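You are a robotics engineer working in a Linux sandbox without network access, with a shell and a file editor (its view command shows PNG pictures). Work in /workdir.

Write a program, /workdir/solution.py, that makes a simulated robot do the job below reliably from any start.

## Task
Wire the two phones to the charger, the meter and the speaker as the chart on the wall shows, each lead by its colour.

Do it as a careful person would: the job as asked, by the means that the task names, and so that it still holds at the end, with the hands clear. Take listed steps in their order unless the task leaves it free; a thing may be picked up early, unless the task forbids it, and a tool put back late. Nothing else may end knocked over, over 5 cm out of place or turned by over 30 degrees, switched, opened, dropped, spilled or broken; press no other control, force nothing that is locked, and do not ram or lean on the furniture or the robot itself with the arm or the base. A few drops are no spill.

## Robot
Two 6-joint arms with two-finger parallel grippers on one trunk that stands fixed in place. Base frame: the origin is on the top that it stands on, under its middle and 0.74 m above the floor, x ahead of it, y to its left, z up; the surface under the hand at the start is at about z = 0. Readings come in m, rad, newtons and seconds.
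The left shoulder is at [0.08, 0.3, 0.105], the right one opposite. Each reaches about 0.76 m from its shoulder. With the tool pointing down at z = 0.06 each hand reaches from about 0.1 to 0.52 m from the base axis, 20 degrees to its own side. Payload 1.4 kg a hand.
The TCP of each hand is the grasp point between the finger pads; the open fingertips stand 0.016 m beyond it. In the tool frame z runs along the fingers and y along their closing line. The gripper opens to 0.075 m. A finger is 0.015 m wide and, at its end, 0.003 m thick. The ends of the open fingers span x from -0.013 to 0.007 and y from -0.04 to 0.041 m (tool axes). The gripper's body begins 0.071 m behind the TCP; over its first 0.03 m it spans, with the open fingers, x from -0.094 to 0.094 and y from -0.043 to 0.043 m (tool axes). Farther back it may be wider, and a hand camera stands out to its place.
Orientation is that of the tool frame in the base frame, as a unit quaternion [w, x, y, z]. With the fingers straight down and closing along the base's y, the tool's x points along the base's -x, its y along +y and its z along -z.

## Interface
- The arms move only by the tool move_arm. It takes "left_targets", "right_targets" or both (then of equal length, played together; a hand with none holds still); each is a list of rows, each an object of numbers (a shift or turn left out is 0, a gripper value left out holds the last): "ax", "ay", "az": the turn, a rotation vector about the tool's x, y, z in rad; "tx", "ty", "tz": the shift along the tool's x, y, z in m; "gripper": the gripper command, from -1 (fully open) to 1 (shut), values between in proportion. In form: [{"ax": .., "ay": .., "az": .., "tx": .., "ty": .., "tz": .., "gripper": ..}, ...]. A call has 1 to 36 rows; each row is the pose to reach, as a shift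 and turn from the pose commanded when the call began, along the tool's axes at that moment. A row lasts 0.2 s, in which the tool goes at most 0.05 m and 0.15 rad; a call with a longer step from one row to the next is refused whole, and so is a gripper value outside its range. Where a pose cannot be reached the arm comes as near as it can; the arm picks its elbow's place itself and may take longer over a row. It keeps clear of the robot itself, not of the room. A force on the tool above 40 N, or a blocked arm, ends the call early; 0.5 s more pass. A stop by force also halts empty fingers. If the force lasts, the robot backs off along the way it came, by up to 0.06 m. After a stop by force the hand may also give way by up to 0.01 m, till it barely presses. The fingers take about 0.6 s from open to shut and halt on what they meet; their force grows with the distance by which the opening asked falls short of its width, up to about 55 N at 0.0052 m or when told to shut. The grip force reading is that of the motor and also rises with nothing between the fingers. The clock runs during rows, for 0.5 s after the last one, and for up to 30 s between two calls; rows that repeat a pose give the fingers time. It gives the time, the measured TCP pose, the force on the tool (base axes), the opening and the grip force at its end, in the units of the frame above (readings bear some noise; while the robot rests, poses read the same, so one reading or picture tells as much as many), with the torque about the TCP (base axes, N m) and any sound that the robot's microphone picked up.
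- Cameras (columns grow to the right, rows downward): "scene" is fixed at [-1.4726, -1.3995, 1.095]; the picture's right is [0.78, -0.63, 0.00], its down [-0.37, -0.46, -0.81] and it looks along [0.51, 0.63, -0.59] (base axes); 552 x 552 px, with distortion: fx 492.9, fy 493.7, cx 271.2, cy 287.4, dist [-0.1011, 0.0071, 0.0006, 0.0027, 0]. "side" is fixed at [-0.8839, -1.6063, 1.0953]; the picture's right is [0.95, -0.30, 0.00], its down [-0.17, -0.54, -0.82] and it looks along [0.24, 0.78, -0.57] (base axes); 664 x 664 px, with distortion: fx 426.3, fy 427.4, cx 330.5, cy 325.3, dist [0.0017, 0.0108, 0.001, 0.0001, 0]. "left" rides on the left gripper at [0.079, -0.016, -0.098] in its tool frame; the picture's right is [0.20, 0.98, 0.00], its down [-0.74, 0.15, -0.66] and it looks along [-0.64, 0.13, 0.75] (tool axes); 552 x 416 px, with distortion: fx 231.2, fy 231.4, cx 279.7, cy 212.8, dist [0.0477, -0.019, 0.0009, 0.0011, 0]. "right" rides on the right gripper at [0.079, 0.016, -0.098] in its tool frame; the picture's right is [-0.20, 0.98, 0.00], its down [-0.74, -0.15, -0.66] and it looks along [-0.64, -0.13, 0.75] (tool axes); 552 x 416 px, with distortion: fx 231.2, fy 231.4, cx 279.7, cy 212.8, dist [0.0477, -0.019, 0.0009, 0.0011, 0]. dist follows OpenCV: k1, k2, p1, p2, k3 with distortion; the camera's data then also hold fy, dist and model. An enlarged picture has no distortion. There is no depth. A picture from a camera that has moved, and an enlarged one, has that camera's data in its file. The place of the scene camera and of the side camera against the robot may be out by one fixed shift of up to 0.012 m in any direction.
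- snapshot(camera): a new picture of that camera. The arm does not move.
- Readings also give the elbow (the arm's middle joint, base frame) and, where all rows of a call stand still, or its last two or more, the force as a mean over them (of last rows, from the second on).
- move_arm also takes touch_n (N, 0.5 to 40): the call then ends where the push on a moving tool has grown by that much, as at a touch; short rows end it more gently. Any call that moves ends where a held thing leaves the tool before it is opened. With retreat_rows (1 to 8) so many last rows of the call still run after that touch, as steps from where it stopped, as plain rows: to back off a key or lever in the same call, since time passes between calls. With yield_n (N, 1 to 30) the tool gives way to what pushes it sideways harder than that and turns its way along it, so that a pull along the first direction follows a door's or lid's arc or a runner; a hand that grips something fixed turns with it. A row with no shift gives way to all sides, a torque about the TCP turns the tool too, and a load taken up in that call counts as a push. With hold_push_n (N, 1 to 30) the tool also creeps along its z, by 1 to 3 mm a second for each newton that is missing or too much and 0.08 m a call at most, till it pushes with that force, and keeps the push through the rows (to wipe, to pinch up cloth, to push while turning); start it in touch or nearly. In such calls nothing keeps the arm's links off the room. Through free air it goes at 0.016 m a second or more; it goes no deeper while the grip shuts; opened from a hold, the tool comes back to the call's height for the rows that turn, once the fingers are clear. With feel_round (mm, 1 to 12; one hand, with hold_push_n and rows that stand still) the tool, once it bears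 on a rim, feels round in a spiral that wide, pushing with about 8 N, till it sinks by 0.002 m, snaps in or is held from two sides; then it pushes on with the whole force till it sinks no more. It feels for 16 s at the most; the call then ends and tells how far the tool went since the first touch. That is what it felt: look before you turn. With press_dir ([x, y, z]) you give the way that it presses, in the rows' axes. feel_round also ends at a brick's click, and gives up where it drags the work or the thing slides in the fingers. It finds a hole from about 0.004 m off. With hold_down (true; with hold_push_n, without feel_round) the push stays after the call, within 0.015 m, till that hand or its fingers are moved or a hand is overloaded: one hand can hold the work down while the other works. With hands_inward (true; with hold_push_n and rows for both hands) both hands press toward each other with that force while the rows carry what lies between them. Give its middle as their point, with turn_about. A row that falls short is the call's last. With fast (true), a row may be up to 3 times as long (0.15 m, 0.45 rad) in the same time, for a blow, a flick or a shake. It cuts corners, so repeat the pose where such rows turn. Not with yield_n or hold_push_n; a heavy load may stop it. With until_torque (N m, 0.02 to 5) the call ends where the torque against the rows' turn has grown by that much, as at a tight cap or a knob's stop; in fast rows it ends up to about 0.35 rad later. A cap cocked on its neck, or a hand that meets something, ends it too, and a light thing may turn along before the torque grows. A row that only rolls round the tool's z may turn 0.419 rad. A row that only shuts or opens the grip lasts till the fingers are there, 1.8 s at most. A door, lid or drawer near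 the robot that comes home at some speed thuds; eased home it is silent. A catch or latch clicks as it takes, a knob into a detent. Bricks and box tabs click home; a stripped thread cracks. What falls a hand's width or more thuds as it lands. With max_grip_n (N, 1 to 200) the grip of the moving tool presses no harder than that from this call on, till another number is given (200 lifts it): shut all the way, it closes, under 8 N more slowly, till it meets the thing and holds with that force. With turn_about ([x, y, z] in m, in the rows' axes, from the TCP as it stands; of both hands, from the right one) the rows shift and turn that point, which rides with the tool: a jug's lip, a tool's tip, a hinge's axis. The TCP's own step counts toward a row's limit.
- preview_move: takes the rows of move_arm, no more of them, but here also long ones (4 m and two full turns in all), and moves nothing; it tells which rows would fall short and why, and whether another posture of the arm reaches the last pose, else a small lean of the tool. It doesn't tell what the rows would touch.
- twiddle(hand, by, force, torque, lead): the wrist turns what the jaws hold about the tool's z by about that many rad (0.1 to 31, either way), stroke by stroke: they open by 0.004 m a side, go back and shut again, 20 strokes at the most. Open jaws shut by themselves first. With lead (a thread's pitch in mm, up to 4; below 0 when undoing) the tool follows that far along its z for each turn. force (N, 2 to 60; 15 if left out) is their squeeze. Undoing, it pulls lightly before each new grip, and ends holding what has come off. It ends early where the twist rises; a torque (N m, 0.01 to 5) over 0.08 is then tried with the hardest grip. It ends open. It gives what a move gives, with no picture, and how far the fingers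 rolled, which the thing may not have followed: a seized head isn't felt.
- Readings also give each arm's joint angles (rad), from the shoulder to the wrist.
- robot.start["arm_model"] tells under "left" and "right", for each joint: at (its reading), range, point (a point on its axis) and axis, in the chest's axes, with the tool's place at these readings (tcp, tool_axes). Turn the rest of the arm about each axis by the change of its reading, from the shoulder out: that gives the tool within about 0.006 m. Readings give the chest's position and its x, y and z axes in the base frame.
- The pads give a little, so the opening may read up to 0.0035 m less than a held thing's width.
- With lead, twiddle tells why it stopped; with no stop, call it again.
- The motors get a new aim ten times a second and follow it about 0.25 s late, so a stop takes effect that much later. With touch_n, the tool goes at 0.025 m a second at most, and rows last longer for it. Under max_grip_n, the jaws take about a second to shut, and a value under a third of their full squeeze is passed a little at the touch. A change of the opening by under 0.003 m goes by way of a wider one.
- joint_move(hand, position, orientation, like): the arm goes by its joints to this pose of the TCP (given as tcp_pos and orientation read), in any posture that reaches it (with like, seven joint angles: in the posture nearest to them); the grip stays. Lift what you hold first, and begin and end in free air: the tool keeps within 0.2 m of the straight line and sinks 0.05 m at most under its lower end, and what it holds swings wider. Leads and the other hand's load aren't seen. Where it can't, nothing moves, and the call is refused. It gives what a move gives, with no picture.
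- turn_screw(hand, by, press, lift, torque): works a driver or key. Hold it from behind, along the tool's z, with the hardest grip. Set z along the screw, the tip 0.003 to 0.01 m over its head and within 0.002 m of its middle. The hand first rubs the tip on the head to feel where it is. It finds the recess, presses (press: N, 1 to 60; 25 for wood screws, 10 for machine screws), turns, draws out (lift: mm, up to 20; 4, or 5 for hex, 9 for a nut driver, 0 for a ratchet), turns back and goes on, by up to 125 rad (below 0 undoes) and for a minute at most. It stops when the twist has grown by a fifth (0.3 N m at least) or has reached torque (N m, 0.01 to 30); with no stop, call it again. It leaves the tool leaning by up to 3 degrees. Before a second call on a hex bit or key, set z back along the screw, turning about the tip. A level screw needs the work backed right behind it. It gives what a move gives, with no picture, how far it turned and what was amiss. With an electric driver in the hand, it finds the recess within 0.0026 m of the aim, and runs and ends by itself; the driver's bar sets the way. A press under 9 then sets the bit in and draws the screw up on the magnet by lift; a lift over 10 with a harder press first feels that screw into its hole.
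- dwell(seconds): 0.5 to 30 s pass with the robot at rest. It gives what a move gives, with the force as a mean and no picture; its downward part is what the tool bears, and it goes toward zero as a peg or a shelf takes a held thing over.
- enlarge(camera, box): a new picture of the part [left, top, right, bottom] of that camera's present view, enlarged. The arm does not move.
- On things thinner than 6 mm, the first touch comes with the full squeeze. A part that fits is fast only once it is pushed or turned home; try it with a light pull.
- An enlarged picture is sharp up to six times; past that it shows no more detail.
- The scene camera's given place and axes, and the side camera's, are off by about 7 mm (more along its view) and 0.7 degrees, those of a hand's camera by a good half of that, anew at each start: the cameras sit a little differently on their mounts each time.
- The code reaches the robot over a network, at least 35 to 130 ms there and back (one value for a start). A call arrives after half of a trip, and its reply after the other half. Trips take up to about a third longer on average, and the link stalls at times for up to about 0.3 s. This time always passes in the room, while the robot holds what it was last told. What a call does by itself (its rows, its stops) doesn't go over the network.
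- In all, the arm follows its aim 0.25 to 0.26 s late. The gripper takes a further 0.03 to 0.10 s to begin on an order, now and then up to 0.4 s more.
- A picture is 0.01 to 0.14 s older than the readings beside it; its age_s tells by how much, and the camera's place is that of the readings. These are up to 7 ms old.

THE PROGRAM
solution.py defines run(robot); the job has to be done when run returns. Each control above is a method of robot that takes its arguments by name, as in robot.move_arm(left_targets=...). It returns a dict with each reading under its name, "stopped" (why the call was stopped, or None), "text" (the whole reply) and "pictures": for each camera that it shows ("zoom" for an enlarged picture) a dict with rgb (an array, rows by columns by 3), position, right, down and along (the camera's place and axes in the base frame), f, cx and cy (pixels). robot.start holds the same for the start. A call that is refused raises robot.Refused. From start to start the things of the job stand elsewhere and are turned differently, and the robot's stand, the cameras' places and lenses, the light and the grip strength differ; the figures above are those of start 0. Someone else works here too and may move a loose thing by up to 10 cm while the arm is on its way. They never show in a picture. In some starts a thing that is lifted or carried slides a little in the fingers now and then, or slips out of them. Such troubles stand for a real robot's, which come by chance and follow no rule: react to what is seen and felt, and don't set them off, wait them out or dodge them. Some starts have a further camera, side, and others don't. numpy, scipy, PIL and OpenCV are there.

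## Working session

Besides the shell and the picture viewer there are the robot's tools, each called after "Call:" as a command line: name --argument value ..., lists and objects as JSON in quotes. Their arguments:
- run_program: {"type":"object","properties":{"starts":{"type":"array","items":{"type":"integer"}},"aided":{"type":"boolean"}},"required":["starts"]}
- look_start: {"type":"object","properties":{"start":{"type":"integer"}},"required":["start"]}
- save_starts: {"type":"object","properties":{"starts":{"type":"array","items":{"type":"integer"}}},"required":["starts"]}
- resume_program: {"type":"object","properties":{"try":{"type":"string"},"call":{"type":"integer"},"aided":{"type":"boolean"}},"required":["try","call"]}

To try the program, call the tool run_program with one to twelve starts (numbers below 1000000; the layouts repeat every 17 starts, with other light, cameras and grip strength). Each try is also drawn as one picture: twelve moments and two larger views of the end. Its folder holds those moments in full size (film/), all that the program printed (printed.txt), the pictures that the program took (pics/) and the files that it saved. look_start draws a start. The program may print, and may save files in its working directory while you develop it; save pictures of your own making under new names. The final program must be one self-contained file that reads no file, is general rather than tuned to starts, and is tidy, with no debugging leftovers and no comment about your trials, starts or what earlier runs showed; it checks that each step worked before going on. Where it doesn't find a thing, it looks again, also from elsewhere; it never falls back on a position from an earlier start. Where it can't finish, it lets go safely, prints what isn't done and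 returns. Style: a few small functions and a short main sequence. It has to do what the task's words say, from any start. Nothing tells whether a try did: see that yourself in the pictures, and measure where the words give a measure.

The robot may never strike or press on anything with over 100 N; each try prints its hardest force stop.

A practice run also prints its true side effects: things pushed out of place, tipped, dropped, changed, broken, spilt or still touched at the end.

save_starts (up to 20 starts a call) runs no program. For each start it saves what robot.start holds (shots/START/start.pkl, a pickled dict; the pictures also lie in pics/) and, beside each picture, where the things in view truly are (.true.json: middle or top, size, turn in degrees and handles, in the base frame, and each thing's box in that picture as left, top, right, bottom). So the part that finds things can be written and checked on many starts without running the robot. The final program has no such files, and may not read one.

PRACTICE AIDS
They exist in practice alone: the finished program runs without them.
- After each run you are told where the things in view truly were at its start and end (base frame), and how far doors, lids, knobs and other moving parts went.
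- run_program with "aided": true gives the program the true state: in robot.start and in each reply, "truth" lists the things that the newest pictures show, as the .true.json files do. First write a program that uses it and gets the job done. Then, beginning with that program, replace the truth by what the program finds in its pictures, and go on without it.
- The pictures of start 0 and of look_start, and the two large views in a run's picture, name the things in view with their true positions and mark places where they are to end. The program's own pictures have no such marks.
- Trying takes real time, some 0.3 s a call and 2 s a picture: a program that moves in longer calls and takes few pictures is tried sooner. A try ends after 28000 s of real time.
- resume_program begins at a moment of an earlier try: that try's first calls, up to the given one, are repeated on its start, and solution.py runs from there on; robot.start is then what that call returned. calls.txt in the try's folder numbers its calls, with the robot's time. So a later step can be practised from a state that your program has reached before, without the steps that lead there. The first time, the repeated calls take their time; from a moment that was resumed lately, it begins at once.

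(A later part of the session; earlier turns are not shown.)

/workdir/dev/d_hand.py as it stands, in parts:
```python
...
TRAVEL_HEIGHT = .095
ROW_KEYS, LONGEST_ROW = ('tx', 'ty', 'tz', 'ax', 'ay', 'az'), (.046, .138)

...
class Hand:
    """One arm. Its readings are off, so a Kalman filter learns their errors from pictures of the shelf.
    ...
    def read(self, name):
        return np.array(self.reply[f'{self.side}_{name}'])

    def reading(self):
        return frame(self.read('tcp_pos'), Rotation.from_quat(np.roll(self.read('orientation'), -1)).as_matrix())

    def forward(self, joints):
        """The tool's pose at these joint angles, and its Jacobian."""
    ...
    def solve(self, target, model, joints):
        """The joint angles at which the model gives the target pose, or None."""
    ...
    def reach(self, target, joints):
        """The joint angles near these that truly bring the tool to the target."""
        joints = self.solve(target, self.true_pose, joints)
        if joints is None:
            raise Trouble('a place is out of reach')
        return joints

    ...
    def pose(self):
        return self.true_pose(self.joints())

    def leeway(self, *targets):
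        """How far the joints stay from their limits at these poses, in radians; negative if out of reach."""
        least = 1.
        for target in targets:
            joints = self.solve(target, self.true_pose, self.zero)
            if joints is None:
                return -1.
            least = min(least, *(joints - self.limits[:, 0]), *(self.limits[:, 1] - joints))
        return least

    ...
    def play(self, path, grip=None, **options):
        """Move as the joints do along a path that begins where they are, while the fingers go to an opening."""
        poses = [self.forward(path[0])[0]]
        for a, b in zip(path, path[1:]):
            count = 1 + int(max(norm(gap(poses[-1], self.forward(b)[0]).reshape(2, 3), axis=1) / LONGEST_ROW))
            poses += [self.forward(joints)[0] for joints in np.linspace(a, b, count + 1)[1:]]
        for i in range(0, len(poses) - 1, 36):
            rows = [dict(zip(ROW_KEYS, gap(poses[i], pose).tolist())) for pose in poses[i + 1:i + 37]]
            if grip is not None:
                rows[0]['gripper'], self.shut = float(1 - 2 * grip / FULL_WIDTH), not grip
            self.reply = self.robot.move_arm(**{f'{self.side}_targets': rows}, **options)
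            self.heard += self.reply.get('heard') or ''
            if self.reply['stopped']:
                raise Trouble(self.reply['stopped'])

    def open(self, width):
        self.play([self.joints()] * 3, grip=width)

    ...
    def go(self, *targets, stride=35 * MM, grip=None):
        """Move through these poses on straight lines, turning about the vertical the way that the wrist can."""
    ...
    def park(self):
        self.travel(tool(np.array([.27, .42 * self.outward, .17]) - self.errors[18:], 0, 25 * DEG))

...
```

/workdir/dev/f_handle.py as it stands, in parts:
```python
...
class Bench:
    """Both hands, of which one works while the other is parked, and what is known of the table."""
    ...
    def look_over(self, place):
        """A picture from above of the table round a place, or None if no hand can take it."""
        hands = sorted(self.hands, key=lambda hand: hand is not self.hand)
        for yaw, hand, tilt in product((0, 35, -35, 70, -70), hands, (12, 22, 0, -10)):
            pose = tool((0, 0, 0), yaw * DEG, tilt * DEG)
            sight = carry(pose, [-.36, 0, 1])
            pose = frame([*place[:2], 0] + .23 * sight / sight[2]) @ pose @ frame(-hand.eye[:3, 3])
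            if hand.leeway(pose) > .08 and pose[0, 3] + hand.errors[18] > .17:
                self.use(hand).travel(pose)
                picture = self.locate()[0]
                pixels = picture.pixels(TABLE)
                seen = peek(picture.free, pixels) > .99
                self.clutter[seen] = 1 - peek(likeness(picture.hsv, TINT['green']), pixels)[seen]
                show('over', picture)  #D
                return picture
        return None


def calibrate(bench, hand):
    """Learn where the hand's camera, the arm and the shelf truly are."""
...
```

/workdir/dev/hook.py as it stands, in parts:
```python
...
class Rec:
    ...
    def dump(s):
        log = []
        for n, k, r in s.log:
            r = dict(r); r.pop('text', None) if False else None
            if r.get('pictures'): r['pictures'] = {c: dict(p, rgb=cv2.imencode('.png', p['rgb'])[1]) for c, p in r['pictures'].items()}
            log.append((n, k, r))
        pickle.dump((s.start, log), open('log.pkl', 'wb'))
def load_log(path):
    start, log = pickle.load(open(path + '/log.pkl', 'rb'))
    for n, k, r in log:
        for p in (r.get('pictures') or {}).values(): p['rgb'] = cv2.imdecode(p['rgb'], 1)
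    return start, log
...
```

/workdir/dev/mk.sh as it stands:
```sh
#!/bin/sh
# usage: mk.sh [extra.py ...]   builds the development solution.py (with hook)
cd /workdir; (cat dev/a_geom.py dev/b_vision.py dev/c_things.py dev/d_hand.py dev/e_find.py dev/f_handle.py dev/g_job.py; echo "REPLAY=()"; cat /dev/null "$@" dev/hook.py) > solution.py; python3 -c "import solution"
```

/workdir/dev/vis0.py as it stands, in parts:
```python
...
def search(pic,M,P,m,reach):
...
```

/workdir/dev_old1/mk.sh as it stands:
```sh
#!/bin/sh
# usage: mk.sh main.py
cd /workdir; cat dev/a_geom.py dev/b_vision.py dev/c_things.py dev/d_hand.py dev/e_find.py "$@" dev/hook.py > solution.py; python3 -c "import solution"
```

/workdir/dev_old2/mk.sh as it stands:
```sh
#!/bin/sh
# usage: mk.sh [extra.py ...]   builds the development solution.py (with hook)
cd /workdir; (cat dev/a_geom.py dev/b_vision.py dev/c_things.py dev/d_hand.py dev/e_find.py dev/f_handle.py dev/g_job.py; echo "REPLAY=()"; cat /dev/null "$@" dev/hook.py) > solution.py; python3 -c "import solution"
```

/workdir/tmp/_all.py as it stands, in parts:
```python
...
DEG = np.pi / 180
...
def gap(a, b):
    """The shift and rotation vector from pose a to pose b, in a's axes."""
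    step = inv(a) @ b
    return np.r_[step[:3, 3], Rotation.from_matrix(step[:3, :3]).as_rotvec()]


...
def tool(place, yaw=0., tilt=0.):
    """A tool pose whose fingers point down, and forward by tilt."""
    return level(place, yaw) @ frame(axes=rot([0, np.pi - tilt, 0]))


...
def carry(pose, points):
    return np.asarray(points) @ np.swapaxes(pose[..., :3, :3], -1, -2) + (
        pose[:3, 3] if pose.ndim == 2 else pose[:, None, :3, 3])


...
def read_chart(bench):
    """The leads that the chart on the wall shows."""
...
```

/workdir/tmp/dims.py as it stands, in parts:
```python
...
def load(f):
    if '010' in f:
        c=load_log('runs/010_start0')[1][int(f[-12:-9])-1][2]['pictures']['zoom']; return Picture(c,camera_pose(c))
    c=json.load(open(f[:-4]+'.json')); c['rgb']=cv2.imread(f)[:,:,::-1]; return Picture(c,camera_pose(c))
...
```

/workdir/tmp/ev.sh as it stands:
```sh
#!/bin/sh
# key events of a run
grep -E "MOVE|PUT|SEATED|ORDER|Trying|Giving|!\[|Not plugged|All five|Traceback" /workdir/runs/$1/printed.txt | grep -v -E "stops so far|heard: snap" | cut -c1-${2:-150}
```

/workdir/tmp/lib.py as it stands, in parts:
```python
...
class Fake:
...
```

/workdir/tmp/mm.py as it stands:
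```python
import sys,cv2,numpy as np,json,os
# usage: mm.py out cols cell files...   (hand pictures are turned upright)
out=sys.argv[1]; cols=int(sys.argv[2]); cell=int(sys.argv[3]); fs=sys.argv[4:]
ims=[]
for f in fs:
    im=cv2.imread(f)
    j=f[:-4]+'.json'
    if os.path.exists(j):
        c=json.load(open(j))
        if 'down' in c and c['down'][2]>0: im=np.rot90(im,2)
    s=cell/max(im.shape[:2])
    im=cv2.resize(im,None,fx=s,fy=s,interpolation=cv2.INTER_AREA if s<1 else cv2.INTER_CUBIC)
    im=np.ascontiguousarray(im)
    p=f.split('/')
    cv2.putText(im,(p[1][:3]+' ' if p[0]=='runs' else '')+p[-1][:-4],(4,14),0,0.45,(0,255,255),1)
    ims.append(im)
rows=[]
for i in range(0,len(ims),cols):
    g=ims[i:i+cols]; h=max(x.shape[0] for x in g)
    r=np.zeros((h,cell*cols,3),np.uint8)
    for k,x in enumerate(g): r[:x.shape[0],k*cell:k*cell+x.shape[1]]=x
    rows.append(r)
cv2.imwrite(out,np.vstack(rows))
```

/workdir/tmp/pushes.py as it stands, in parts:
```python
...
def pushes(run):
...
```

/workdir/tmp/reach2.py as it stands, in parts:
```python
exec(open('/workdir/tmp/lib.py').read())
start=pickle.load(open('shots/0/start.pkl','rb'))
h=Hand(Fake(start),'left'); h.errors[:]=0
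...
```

View /workdir/tmp/a.png

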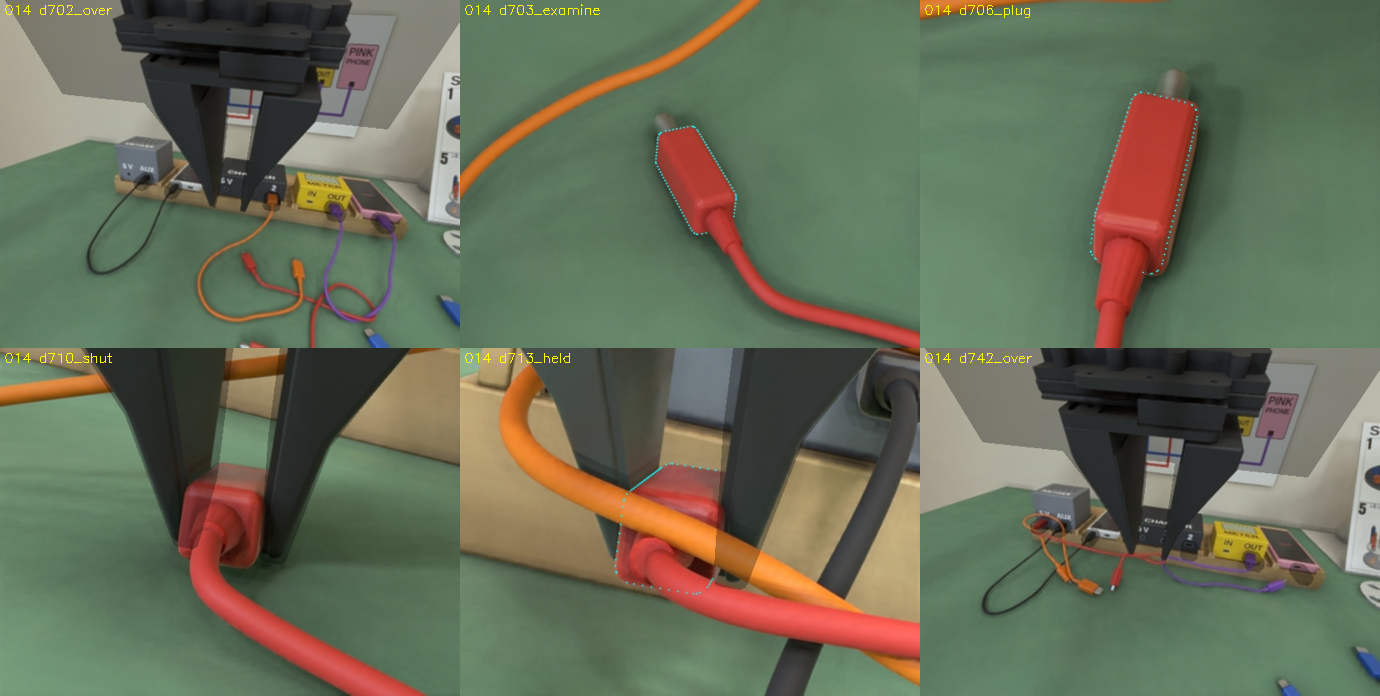

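```bash
cd /workdir && cat tmp/lay.py && python3 tmp/lay.py && python3 -c "
import cv2;print(cv2.imread('/workdir/tmp/a.png').shape)"
```

```text
import json,glob,numpy as np,cv2
COL={'black':(30,30,30),'orange':(0,128,255),'red':(0,0,220),'purple':(200,50,160),'blue':(230,80,30)}
ims=[]
for s in range(17):
    things={}
    for f in glob.glob(f'shots/{s}/pics/*.true.json'):
        for t in json.load(open(f))['things']: things[(t['name'],tuple(t['centre']))]=t
    ref={'test speaker':(.035,.175),'charge meter':(.03,-.166),'pink phone':(.067,-.263),'guide disc':(-.004,-.435),'bench charger':(.045,-.04)}
    o=[np.array(t['centre'][:2])-ref[t['name']] for t in things.values() if t['name'] in ref and t['name']!='guide disc'][0]
    im=np.full((230,460,3),200,np.uint8)
    P=lambda p:(int(200-(p[1]-o[1])*620),int(15-(p[0]-o[0])*620))
    cv2.line(im,P(o+[0,.228]),P(o+[0,-.307]),(60,120,160),3)
    for y,c in ((195,'red'),(155,'black'),(97,'black'),(70,'blue'),(2,'red'),(-40,'blue'),(-82,'orange'),(-146,'orange'),(-186,'purple'),(-263,'purple')): cv2.circle(im,P(o+[0,y/1000]),4,COL[c],-1)
    for t in things.values():
        c=t['name'].split()[0]
        if t['name'].endswith('lead'): cv2.polylines(im,[np.array([P(p) for p in t['corners']])],True,COL[c],1)
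        elif t['name'].endswith('plug'): cv2.circle(im,P(t['centre']),5,COL[c],-1)
        elif 'cap' in t['name'] or 'knob' in t['name']: cv2.circle(im,P(t['centre']),4,(0,150,0),1)
    cv2.line(im,P([0.1,0]),P([.5,0]),(255,255,255),1)
    cv2.putText(im,'%d x0 %.3f y0 %.3f'%(s,*o),(4,222),0,.5,(0,0,0),1); cv2.rectangle(im,(0,0),(459,229),(0,0,0),1); ims.append(im)
ims.append(ims[0]*0)
cv2.imwrite('tmp/a.png',np.vstack([np.hstack(ims[i:i+3]) for i in range(0,18,3)]))
(1380, 1380, 3)
```

View /workdir/tmp/a.png

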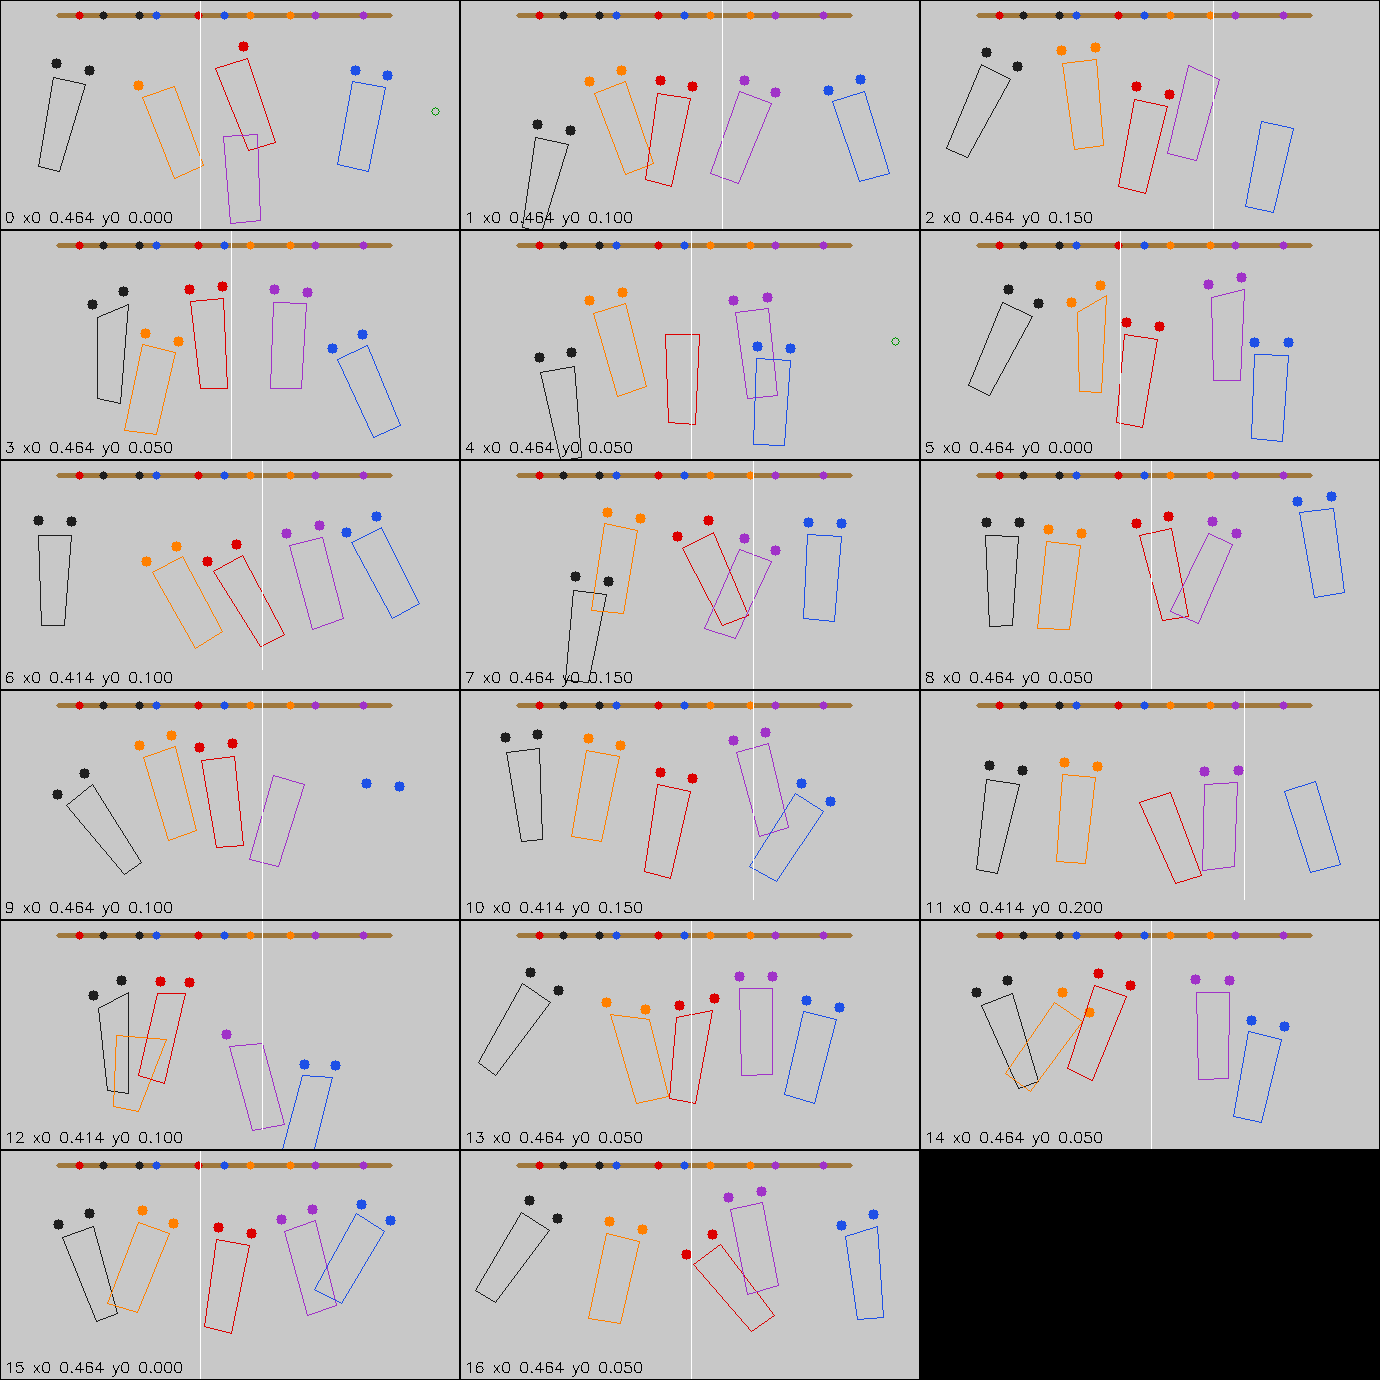

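```bash
cd /workdir && cat tmp/lib.py && cat > tmp/q1.py <<'E'
exec(open('/workdir/tmp/lib.py').read())
start,log=load_log('runs/014_start4')
print(start['arm_model']['right']['range'])
for i in range(261,267):
    n,k,r=log[i]
    if n=='move_arm':
        print(i+1,n,len(k['right_targets']),r['right_joint angles'],r['right_tcp_pos'],r['right_ft_force'],r['right_elbow'])
        if i==264: print(r['text']); [print(np.round(list(x.values()),3)) for x in k['right_targets']]
E
python3 tmp/q1.py
```

```text
import sys,os; os.chdir('/workdir')
FILES=[f for f in ('a_geom.py','b_vision.py','c_things.py','d_hand.py','e_find.py','f_handle.py','g_job.py') if os.path.exists('dev/'+f)]
src='def run(r):pass\n'+''.join(open('dev/'+f).read() for f in FILES)+'\nREPLAY=()\n'+open('dev/hook.py').read()
open('tmp/_all.py','w').write(src)
exec(compile(src,'tmp/_all.py','exec'))
class Fake:
    def __init__(s,start): s.start=start
def montage(ims,cols,cell=460,out='tmp/a.png'):
    ims=[cv2.resize(i,(cell,int(cell*i.shape[0]/i.shape[1])),interpolation=cv2.INTER_AREA) for i in ims]
    h=max(i.shape[0] for i in ims); r=np.zeros((h*-(-len(ims)//cols),cell*cols,3),np.uint8)
    for k,i in enumerate(ims): r[k//cols*h:k//cols*h+i.shape[0],k%cols*cell:k%cols*cell+cell]=i
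    cv2.imwrite(out,r)
def load_fits(run):
    start,log=pickle.load(open(run+'/log.pkl','rb')); fits=pickle.load(open(run+'/fits.pkl','rb'))
    def pic(f):
        shot=dict(log[f['n']-1][2]['pictures']['zoom']); shot['rgb']=cv2.imdecode(shot['rgb'],1)
        p=Picture(shot,f['pose'].copy(),f['gains']); p.free=np.unpackbits(f['free'])[:p.free.size].reshape(p.free.shape).astype(np.float32); return p
    return fits,pic
[[-2.58309, 3.01942], [-1.53589, 2.05949], [0.0, 0.0], [0.03491, 3.05433], [-1.53589, 1.53589], [0.03491, 3.10669], [-2.05949, 2.05949]]
263 move_arm 11 [0.887, 0.949, 0.0, 0.63, 1.246, 1.587, -0.012] [0.3868, 0.0951, 0.0744] [2.0, 2.3, 1.0] [0.2059, -0.1174, 0.258]
265 move_arm 4 [0.89, 0.675, 0.0, 1.333, 0.646, 1.574, -0.01] [0.379, 0.0925, 0.0282] [0.7, 0.3, -0.8] [0.1742, -0.1564, 0.3133]
clock: 296.5
left_tcp_pos: [0.2834, 0.4206, 0.1704]
left_orientation: [0.233, -0.013, 0.972, -0.012]
left_ft_force: [0.6, -0.8, -0.7]
left_ft_torque: [0.03, 0.02, 0.01]
left_width: 0.0298
left_gripper_force: 0.0
left_joint angles: [-0.588, -0.272, 0.0, 1.894, 1.129, 1.302, -0.508]
left_elbow: [0.0185, 0.2732, 0.36]
right_tcp_pos: [0.379, 0.0925, 0.0282]
right_orientation: [0.219, -0.422, 0.874, 0.101]
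right_ft_force: [0.7, 0.3, -0.8]
right_ft_torque: [-0.04, -0.01, -0.03]
right_width: 0.0298
right_gripper_force: 0.0
right_joint angles: [0.89, 0.675, 0.0, 1.333, 0.646, 1.574, -0.01]
right_elbow: [0.1742, -0.1564, 0.3133]
right joints allow a turn about the tool's z of: [2.094, -2.094]
chest position: [0.0001, -0.0001, 0.1049]
chest axes: [[1.0, 0.0, 0.0], [0.0, 1.0, 0.0], [0.0, 0.0, 1.0]]
stops so far: 1, the hardest at 40 N
stopped in row 4 (right hand): the force on the tool passed its limit at 40 N (the readings are from after the stop); the commanded pose is now the measured one
[ 0.01  0.    0.02 -0.   -0.08 -0.  ]
[ 0.01  0.01  0.03 -0.01 -0.17 -0.01]
[ 0.02  0.01  0.05 -0.01 -0.25 -0.01]
[ 0.02  0.01  0.05 -0.01 -0.25 -0.01]
266 move_arm 2 [0.89, 0.675, 0.0, 1.339, 0.642, 1.576, -0.01] [0.3788, 0.0921, 0.0271] [-1.2, -2.3, -0.2] [0.1752, -0.1555, 0.3096]
267 move_arm 3 [0.894, 0.616, 0.0, 1.18, 0.853, 1.574, -0.01] [0.3738, 0.0884, 0.0919] [-0.4, -0.8, -0.6] [0.1694, -0.1667, 0.323]
```

```bash
cd /workdir && cat > dev/x5.py <<'E'
def run(robot):
    hand = Hand(robot, 'left'); hand.errors[18:] = 0
    Hand(robot, 'right').park()
    hand.go(tool((.34, .2, .1), 0, 25 * DEG))
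    base = hand.reading(); out = []; t0 = time.time()
    for tilt in (5, 22, 40):
        for yaw in (-90, -45, 0, 45, 90):
            for y in np.arange(-.15, .46, .05):
                xs = np.arange(.32, .09, -.02)
                poses = [tool((x, y, .015), yaw * DEG, tilt * DEG) for x in xs]
                rows = [dict(zip(ROW_KEYS, gap(base, p).tolist())) for p in poses]
                try: r = robot.robot.preview_move(left_targets=rows); text = r['text']
                except robot.Refused as e: text = 'REF ' + str(e)
                out.append((tilt, yaw, y, xs, text))
    print(time.time() - t0, out[5], out[40], r.keys())
    pickle.dump(out, open('prev.pkl', 'wb'))
E
sh dev/mk.sh dev/x5.py
```

```text
(no output)
```

Call:
run_program --starts '[0]'

```text
start 0: the program ran to its end; ended at 14 s after 197 calls; force stops 0; side effects: none; picture: runs/015_start0/film.png
truly, at the start (base frame, m): black lead middle [0.278, 0.228, 0.002]; black plug middle [0.386, 0.232, 0.005], turned -102.0 degrees; black plug middle [0.374, 0.179, 0.005], turned -102.0 degrees; orange lead middle [0.263, 0.038, 0.002]; orange plug middle [0.35, 0.099, 0.005], turned -70.0 degrees; red lead middle [0.308, -0.079, 0.003]; red plug middle [0.413, -0.07, 0.006], turned -72.0 degrees; purple lead middle [0.187, -0.07, 0.002]; blue lead middle [0.271, -0.258, 0.002]; blue plug middle [0.375, -0.25, 0.004], turned -101.0 degrees; blue plug middle [0.367, -0.303, 0.005], turned -101.0 degrees; pink phone middle [0.531, -0.263, 0.038], turned -90.0 degrees; test speaker middle [0.499, 0.175, 0.066], turned -90.0 degrees; red swivel cap middle [0.308, -0.38, 0.007], turned -90.0 degrees; charge meter middle [0.494, -0.166, 0.052], turned -90.0 degrees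; guide disc middle [0.46, -0.435, 0.009], turned -90.0 degrees
truly, at the end (base frame, m): black lead middle [0.278, 0.228, 0.002]; black plug middle [0.386, 0.232, 0.005], turned -102.0 degrees; black plug middle [0.374, 0.179, 0.005], turned -102.0 degrees; orange lead middle [0.263, 0.038, 0.002]; orange plug middle [0.35, 0.099, 0.005], turned -70.0 degrees; red plug middle [0.413, -0.07, 0.006], turned -72.0 degrees; purple lead middle [0.187, -0.07, 0.002]; blue lead middle [0.271, -0.258, 0.002]; blue plug middle [0.375, -0.25, 0.004], turned -101.0 degrees; blue plug middle [0.367, -0.303, 0.005], turned -101.0 degrees; blue swivel cap middle [0.26, -0.428, 0.007], turned -90.0 degrees; yellow swivel cap middle [0.26, -0.38, 0.007], turned -90.0 degrees; purple swivel cap middle [0.308, -0.428, 0.007], turned -90.0 degrees; red swivel cap middle [0.308, -0.38, 0.007], turned -90.0 degrees; test speaker middle [0.499, 0.175, 0.066], turned -90.0 degrees; orange swivel cap middle [0.26, -0.476, 0.007], turned -90.0 degrees
55.80211925506592 (5, -90, np.float64(0.1), array([0.32, 0.3 , 0.28, 0.26, 0.24, 0.22, 0.2 , 0.18, 0.16, 0.14, 0.12, 0.1 ]), 'every row is in reach') (5, 45, np.float64(-0.09999999999999999), array([0.32, 0.3 , 0.28, 0.26, 0.24, 0.22, 0.2 , 0.18, 0.16, 0.14, 0.12, 0.1 ]), 'left hand would fall short: row 10, 11, 12 (row 10: joint 6 at its end (1 is at the shoulder); short by 0.016 m and 0.0 rad; no clear posture reaches the last pose from here; it does with the tool turned by [-0.367, 0.367, 0.0] rad about the base axes)') dict_keys(['stopped', 'text', 'left hand would fall short', 'pictures'])
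```

```bash
cd /workdir && cat > tmp/q2.py <<'E'
exec(open('/workdir/tmp/lib.py').read())
import re
out=pickle.load(open('runs/015_start0/prev.pkl','rb'))
h=Hand(Fake(pickle.load(open('shots/0/start.pkl','rb'))),'left'); h.errors[18:]=0
print(h.points, h.tip[:3,3])
tab={}
for tilt,yaw,y,xs,text in out:
    m=re.search(r'short: row (\d+)',text)
    why='b' if "body" in text else 'j' if 'joint' in text else '?' if m else ' '
    first=int(m[1])-1 if m else 12
    own=[h.leeway(tool((x,y,.015),yaw*DEG,tilt*DEG))>.03 for x in xs]
    o=own.index(False) if False in own else 12
    tab.setdefault((tilt,yaw),[]).append('%2d%s/%2d'%(round(100*(.34-.02*first)),why,round(100*(.34-.02*o))))
print('          '+'  '.join('%6.2f'%y for y in np.arange(-.15,.46,.05)))
for k,v in tab.items(): print('%3d %4d '%k,'  '.join(v))
print(set(re.sub(r'[\d.]+','#',o[4].split('(row')[-1].split(';')[0]) for o in out))
E
python3 tmp/q2.py
```

```text
[[0.06 0.3  0.06]
 [0.08 0.3  0.11]
 [0.19 0.3  0.34]
 [0.45 0.3  0.35]
 [0.48 0.3  0.27]
 [0.44 0.3  0.24]] [0.4  0.3  0.11]
           -0.15   -0.10   -0.05    0.00    0.05    0.10    0.15    0.20    0.25    0.30    0.35    0.40    0.45
  5  -90  34j/34  10 /10  10 /10  12b/10  12b/10  10 /10  14b/10  16b/10  18b/10  20b/10  20b/12  20j/22  28j/32
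  5  -45  34j/34  10 /10  12b/10  10 /10  10 /10  10 /10  10 /10  22b/10  22b/10  20b/10  18b/10  16b/10  12b/10
  5    0  34j/34  10 /10  10 /10  12b/10  12b/10  10 /10  12b/10  14b/10  18b/10  24b/10  24b/10  12b/10  12b/10
  5   45  34j/34  16j/18  14j/16  14j/14  12j/12  10 /12  12b/10  16b/10  18b/10  18b/10  18b/10  20b/10  16b/10
  5   90  34j/34  34j/34  34j/34  34j/34  34j/34  34j/34  30j/32  20j/22  20b/12  20b/10  18b/10  16b/10  10 /10
 22  -90  10 /10  10 /10  10 /10  12b/10  10 /10  10 /10  16b/10  18b/10  18b/10  20b/12  20j/22  30j/34  34j/34
 22  -45  12b/10  14b/10  14b/10  10 /10  10 /10  10 /10  18b/10  24b/10  24b/10  18b/10  18b/10  16b/12  14j/14
 22    0  12b/10  10 /10  10 /10  18b/10  16b/10  10 /10  12b/10  14b/10  22b/10  26b/10  26b/10  14b/10  12b/10
 22   45  34j/34  22j/24  20j/22  18j/20  18j/18  16j/16  14j/14  16b/12  18b/10  18b/10  20b/10  22b/10  20b/10
 22   90  34j/34  34j/34  34j/34  34j/34  34j/34  34j/34  34j/34  30j/34  20j/22  20b/12  20b/10  18b/10  12b/10
 40  -90  10 /10  10 /10  12b/10  12b/10  12b/10  14b/10  16b/10  18b/10  18b/14  24j/26  34j/34  34j/34  34j/34
 40  -45  12b/10  18b/10  18b/10  12b/10  12b/10  20b/10  24b/10  24b/10  24b/14  24b/14  18b/16  18j/20  20j/22
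 40    0  14b/10  10 /10  10 /10  20b/10  20b/10  12b/10  16b/10  24b/10  26b/12  26b/18  26b/12  26b/10  14b/10
 40   45  34j/34  34j/34  28j/30  26j/28  24j/26  22j/24  20j/22  18j/20  18b/16  20b/14  22b/14  20b/10  20b/10
 40   90  34j/34  34j/34  34j/34  34j/34  34j/34  34j/34  34j/34  34j/34  34j/34  24j/26  18b/14  18b/10  14b/10
{'every row is in reach', " #: the arm would meet the robot's body", ' #: joint # at its end (# is at the shoulder)', ' #: joint #, # at its end (# is at the shoulder)'}
```

```bash
cd /workdir && cat > tmp/q3.py <<'E'
exec(open('/workdir/tmp/lib.py').read())
import re
out=pickle.load(open('runs/015_start0/prev.pkl','rb'))
bad=[];good=[]
for tilt,yaw,y,xs,text in out:
    m=re.search(r'short: row (\d+)',text); first=int(m[1])-1 if m else 12
    good+=[tool((x,y,.015),yaw*DEG,tilt*DEG) for x in xs[:first]]
    if 'body' in text: bad.append((tool((xs[first],y,.015),yaw*DEG,tilt*DEG),(tilt,yaw,round(y,2),round(xs[first],2))))
B=np.array([b[0] for b in bad]); G=np.array(good)
def d(P,pts,c): return norm(carry(P,pts)[...,:2]-c,axis=-1).min(1)
res=[]
for cx in (.06,.075,.09):
  for cz in (-.07,-.1,-.13):
    for wz in (-.1,-.13,-.16):
      for sx in (.04,.06,.08):
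        pts=np.array([[cx,0,cz],[0,0,wz],[0,0,0]])
        sb,pb=d(B,pts,[sx,.3]),d(B,pts,[0,0]); sg,pg=d(G,pts,[sx,.3]),d(G,pts,[0,0])
        for r1 in np.arange(.06,.16,.005):
            r2=pb[sb>=r1].max()+.001 if (sb>=r1).any() else 0
            res.append((((sg<r1)|(pg<r2)).sum(),cx,cz,wz,sx,round(r1,3),round(r2,3)))
res.sort(); print(len(G),len(B)); [print(r) for r in res[:8]]
pts=np.array([[.079,0,-.098],[0,0,-.13],[0,0,0]]); sb,pb=d(B,pts,[.06,.3]),d(B,pts,[0,0])
for b,s,p in zip(bad,sb,pb):
    if s>.095 and p>.07: print(b[1],round(s,3),round(p,3))
E
python3 tmp/q3.py
```

```text
1391 105
(np.int64(526), 0.06, -0.07, -0.1, 0.08, np.float64(0.155), np.float64(0.154))
(np.int64(562), 0.06, -0.1, -0.1, 0.08, np.float64(0.155), np.float64(0.151))
(np.int64(578), 0.075, -0.07, -0.1, 0.08, np.float64(0.155), np.float64(0.152))
(np.int64(609), 0.06, -0.13, -0.1, 0.08, np.float64(0.155), np.float64(0.151))
(np.int64(621), 0.075, -0.1, -0.1, 0.08, np.float64(0.155), np.float64(0.151))
(np.int64(621), 0.09, -0.07, -0.1, 0.08, np.float64(0.155), np.float64(0.151))
(np.int64(663), 0.075, -0.13, -0.1, 0.08, np.float64(0.155), np.float64(0.152))
(np.int64(664), 0.09, -0.1, -0.1, 0.08, np.float64(0.155), np.float64(0.152))
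(5, -90, np.float64(0.0), np.float64(0.1)) 0.216 0.1
(5, -90, np.float64(0.05), np.float64(0.1)) 0.168 0.112
(5, -90, np.float64(0.25), np.float64(0.16)) 0.107 0.297
(5, -90, np.float64(0.3), np.float64(0.18)) 0.12 0.35
(5, -90, np.float64(0.35), np.float64(0.18)) 0.13 0.394
(5, -45, np.float64(0.35), np.float64(0.16)) 0.109 0.385
(5, -45, np.float64(0.4), np.float64(0.14)) 0.128 0.424
(5, -45, np.float64(0.45), np.float64(0.1)) 0.155 0.461
(5, 0, np.float64(0.15), np.float64(0.1)) 0.153 0.151
(5, 0, np.float64(0.2), np.float64(0.12)) 0.104 0.203
(5, 0, np.float64(0.4), np.float64(0.1)) 0.104 0.4
(5, 0, np.float64(0.45), np.float64(0.1)) 0.153 0.45
(5, 45, np.float64(0.15), np.float64(0.1)) 0.155 0.096
(5, 45, np.float64(0.2), np.float64(0.14)) 0.128 0.159
(5, 45, np.float64(0.25), np.float64(0.16)) 0.109 0.212
(5, 90, np.float64(0.25), np.float64(0.18)) 0.13 0.243
(5, 90, np.float64(0.3), np.float64(0.18)) 0.12 0.279
(5, 90, np.float64(0.35), np.float64(0.16)) 0.107 0.308
(22, -90, np.float64(0.0), np.float64(0.1)) 0.194 0.1
(22, -90, np.float64(0.2), np.float64(0.16)) 0.1 0.256
(22, -90, np.float64(0.25), np.float64(0.16)) 0.1 0.297
(22, -90, np.float64(0.3), np.float64(0.18)) 0.12 0.35
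(22, -45, np.float64(-0.15), np.float64(0.1)) 0.374 0.076
(22, -45, np.float64(0.35), np.float64(0.16)) 0.107 0.385
(22, -45, np.float64(0.4), np.float64(0.14)) 0.128 0.424
(22, 0, np.float64(-0.15), np.float64(0.1)) 0.45 0.15
(22, 0, np.float64(0.15), np.float64(0.1)) 0.15 0.15
(22, 0, np.float64(0.2), np.float64(0.12)) 0.101 0.2
(22, 0, np.float64(0.4), np.float64(0.12)) 0.101 0.4
(22, 0, np.float64(0.45), np.float64(0.1)) 0.15 0.45
(22, 45, np.float64(0.2), np.float64(0.14)) 0.128 0.137
(22, 45, np.float64(0.25), np.float64(0.16)) 0.107 0.191
(22, 90, np.float64(0.3), np.float64(0.18)) 0.12 0.262
(22, 90, np.float64(0.35), np.float64(0.18)) 0.12 0.3
(22, 90, np.float64(0.4), np.float64(0.16)) 0.1 0.331
(40, -90, np.float64(-0.05), np.float64(0.1)) 0.23 0.105
(40, -90, np.float64(0.0), np.float64(0.1)) 0.181 0.1
(40, -90, np.float64(0.05), np.float64(0.1)) 0.133 0.112
(40, -90, np.float64(0.1), np.float64(0.12)) 0.097 0.156
(40, -90, np.float64(0.2), np.float64(0.16)) 0.101 0.256
(40, -90, np.float64(0.25), np.float64(0.16)) 0.105 0.297
(40, -45, np.float64(-0.1), np.float64(0.16)) 0.313 0.074
(40, -45, np.float64(-0.05), np.float64(0.16)) 0.263 0.082
(40, -45, np.float64(0.0), np.float64(0.1)) 0.218 0.072
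(40, -45, np.float64(0.05), np.float64(0.1)) 0.169 0.112
(40, -45, np.float64(0.1), np.float64(0.18)) 0.117 0.2
(40, -45, np.float64(0.15), np.float64(0.22)) 0.096 0.264
(40, -45, np.float64(0.3), np.float64(0.22)) 0.114 0.372
(40, -45, np.float64(0.35), np.float64(0.16)) 0.112 0.385
(40, 0, np.float64(-0.15), np.float64(0.12)) 0.451 0.15
(40, 0, np.float64(0.05), np.float64(0.18)) 0.25 0.075
(40, 0, np.float64(0.1), np.float64(0.1)) 0.204 0.101
(40, 0, np.float64(0.15), np.float64(0.14)) 0.15 0.151
(40, 0, np.float64(0.2), np.float64(0.22)) 0.106 0.222
(40, 0, np.float64(0.4), np.float64(0.24)) 0.115 0.417
(40, 0, np.float64(0.45), np.float64(0.12)) 0.152 0.45
(40, 45, np.float64(0.25), np.float64(0.16)) 0.112 0.178
(40, 90, np.float64(0.35), np.float64(0.16)) 0.105 0.277
(40, 90, np.float64(0.4), np.float64(0.16)) 0.101 0.319
```

```bash
cd /workdir && R=runs/014_start4; ls $R/*over* | wc -l; python3 tmp/mm.py tmp/a.png 4 345 $(ls $R/*over* | head -40 | awk 'NR%2==0')
```

```text
36
```

View /workdir/tmp/a.png

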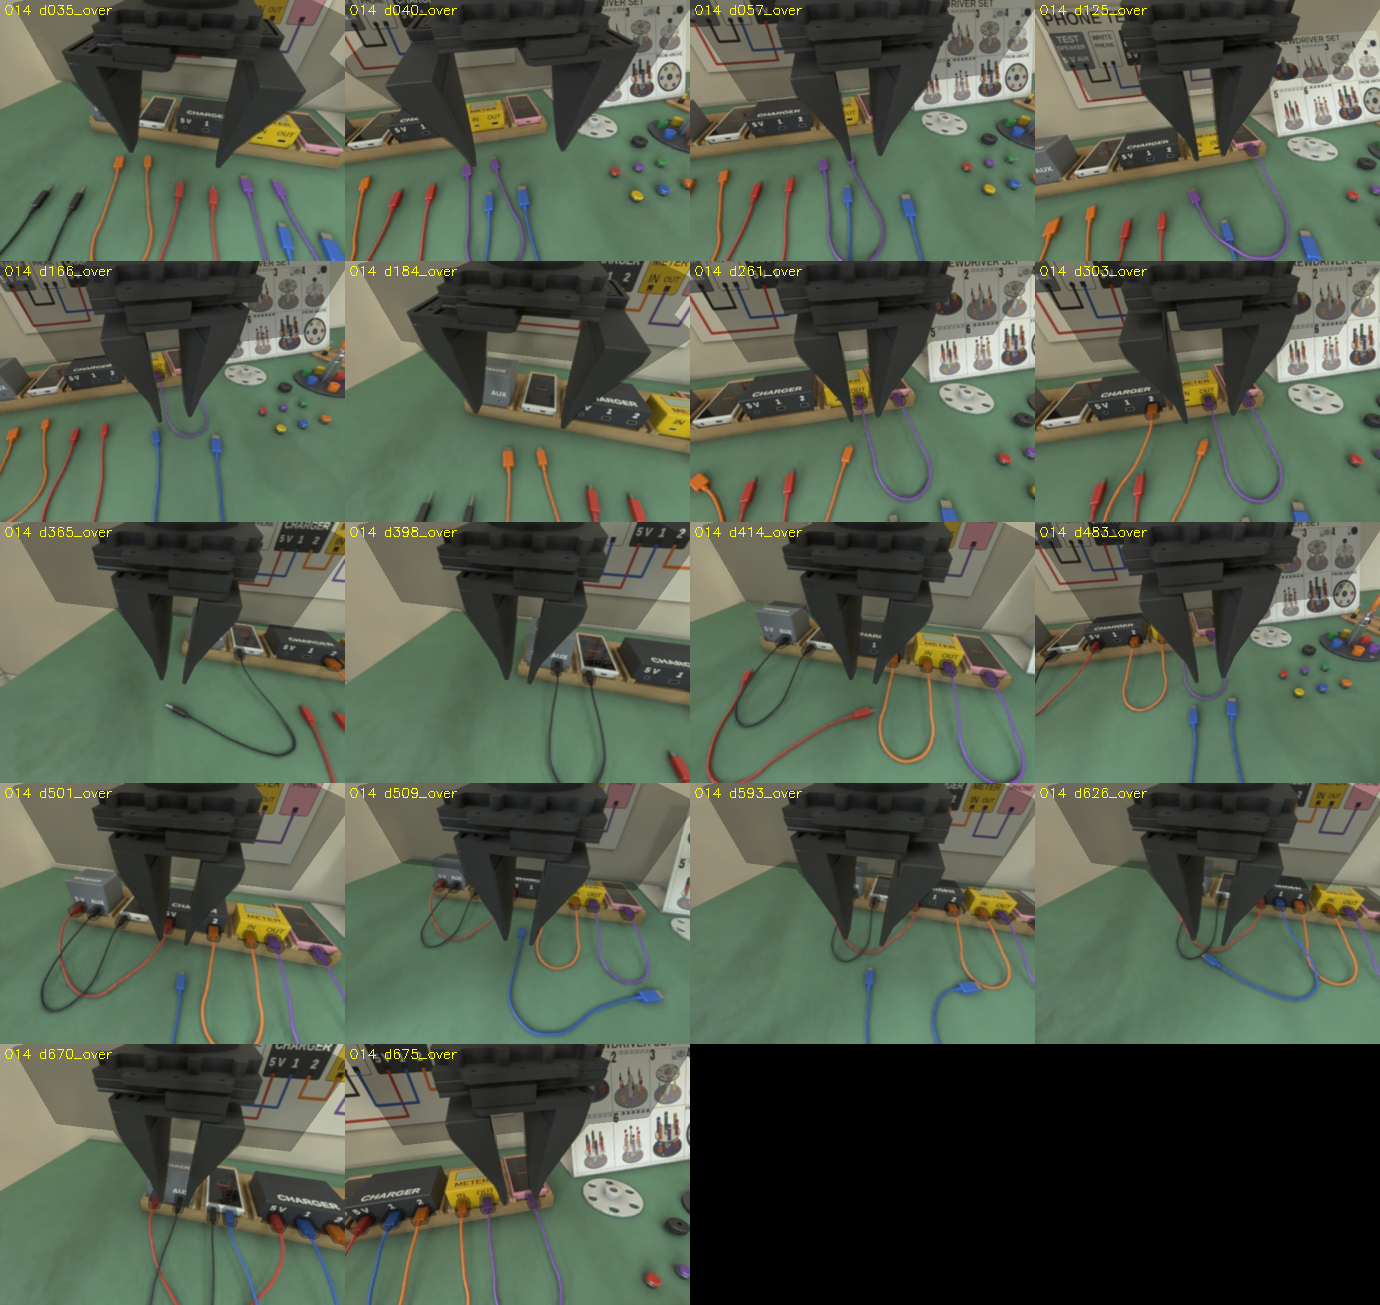

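```bash
cd /workdir && R=runs/014_start0; python3 tmp/mm.py tmp/a.png 4 345 $(ls $R/d0[0-9][0-9]_over* $R/d[1-6][0-9][0-9]_over* | awk 'NR==2||NR>6' | awk 'NR<=26||NR%3==0' | awk 'NR%4!=3' | head -24)
```

```text
(no output)
```

View /workdir/tmp/a.png

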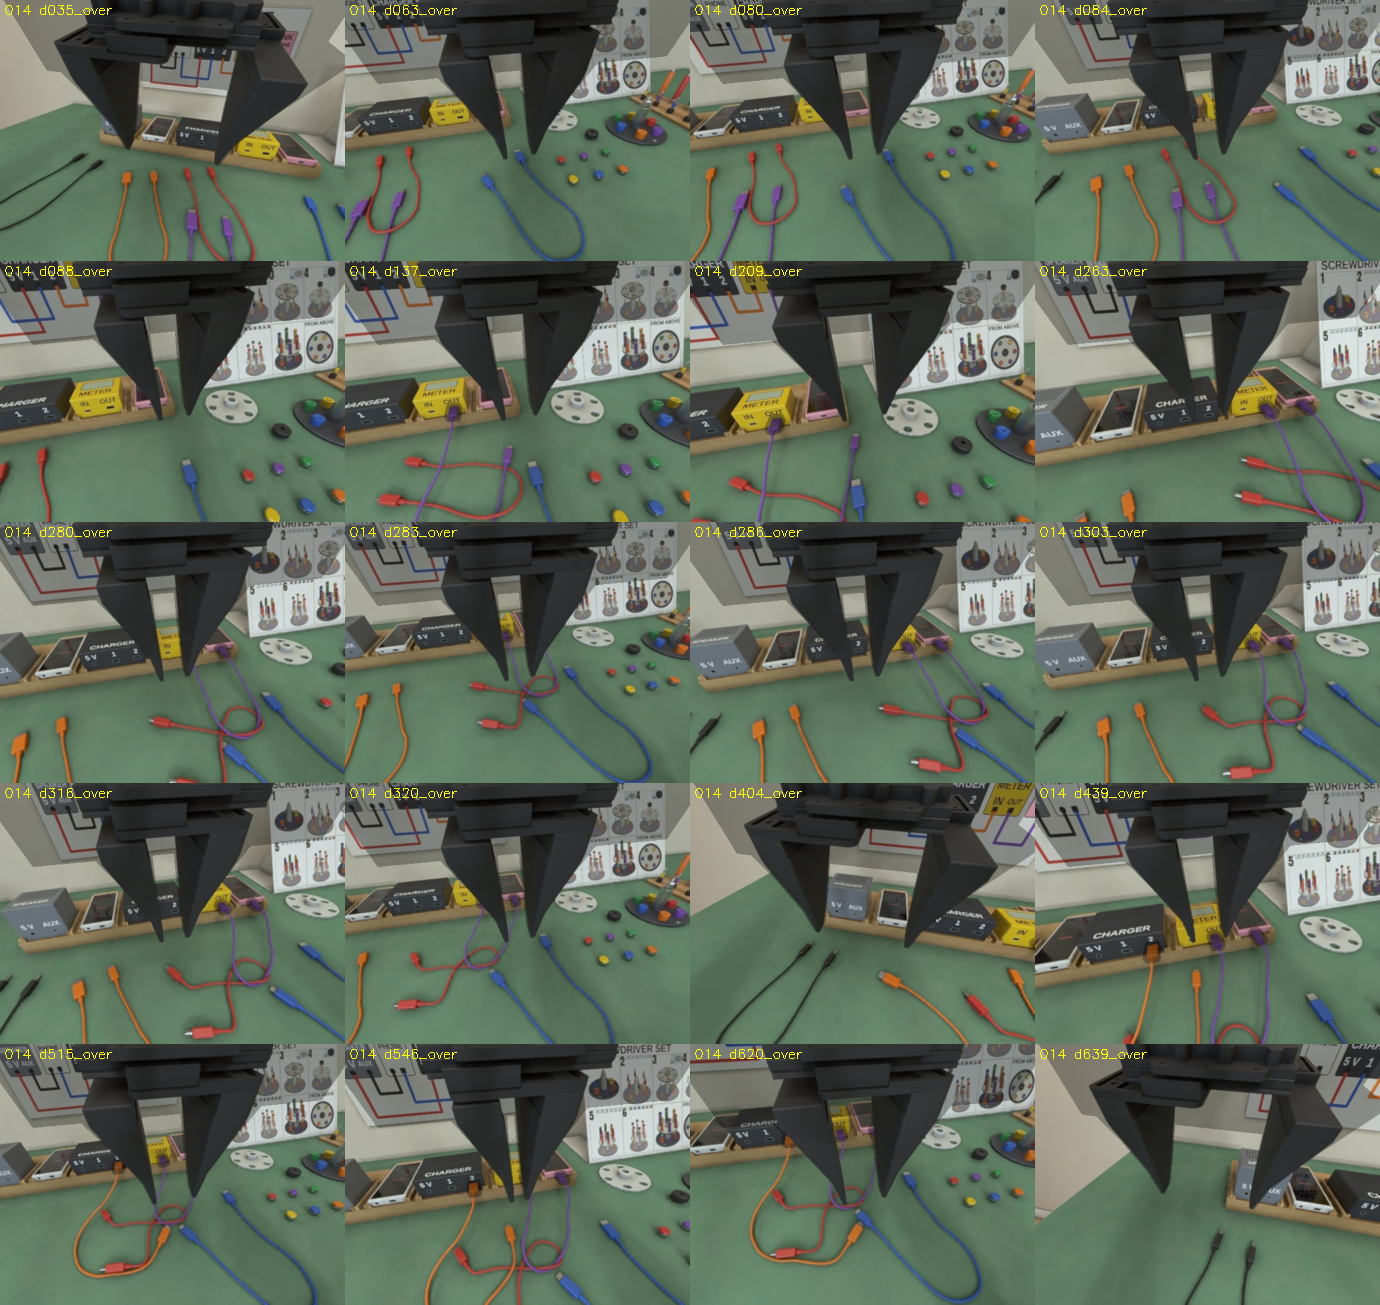

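```bash
cd /workdir
python3 - <<'E'
def sub(f,a,b):
    s=open(f).read(); assert s.count(a)==1,(f,a,s.count(a)); open(f,'w').write(s.replace(a,b))
sub('dev/d_hand.py','''        """How far the joints stay from their limits at these poses, in radians; negative if out of reach."""
        least = 1.
        for target in targets:
            joints = self.solve(target, self.true_pose, self.zero)
            if joints is None:
                return -1.
''','''        """How far the joints stay from their limits at these poses, in radians.

        Negative if a pose is out of reach, or brings the gripper close to the shoulder or the trunk.
        """
        least = 1.
        for target in targets:
            gripper = carry(target, [[0, 0, 0], [0, 0, -.13], self.eye[:3, 3]])[:, :2] + self.errors[18:20]
            cramped = gripper[0, 0] < .17 or norm(gripper, axis=1).min() < .095
            cramped |= norm(gripper - self.points[0, :2], axis=1).min() < .13
            joints = None if cramped else self.solve(target, self.true_pose, self.zero)
            if joints is None:
                return -1.
''')
sub('dev/d_hand.py','''            count = 1 + int(max(norm(gap(poses[-1], self.forward(b)[0]).reshape(2, 3), axis=1) / LONGEST_ROW))
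''','''            way = norm(gap(poses[-1], self.forward(b)[0]).reshape(2, 3), axis=1)
            count = 1 + int(max(np.r_[way, np.abs(b - a).max()] / LONGEST_ROW))
''')
sub('dev/d_hand.py','(.046, .138)','(.046, .138, .16)')
sub('dev/f_handle.py',''' > .08 and pose[0, 3] + hand.errors[18] > .17:''',''' > .08:''')
E
cat > dev/x6.py <<'E'
def run(robot):
    bench = Bench(robot)
    for hand in bench.hands: calibrate(bench, hand)
    read_chart(bench)
    views = []
    for x, y in ((-.13, .19), (-.22, .19), (-.22, -.02), (-.13, -.02), (-.13, -.23), (-.22, -.23)):
        p = bench.look_over([x, y])
        if p: views.append((x, y, p.rgb.astype(np.float16), p.free > .5, p.pose, p.f, p.centre))
    pickle.dump(views, open('views.pkl', 'wb'))
E
sh dev/mk.sh dev/x6.py
```

```text
(no output)
```

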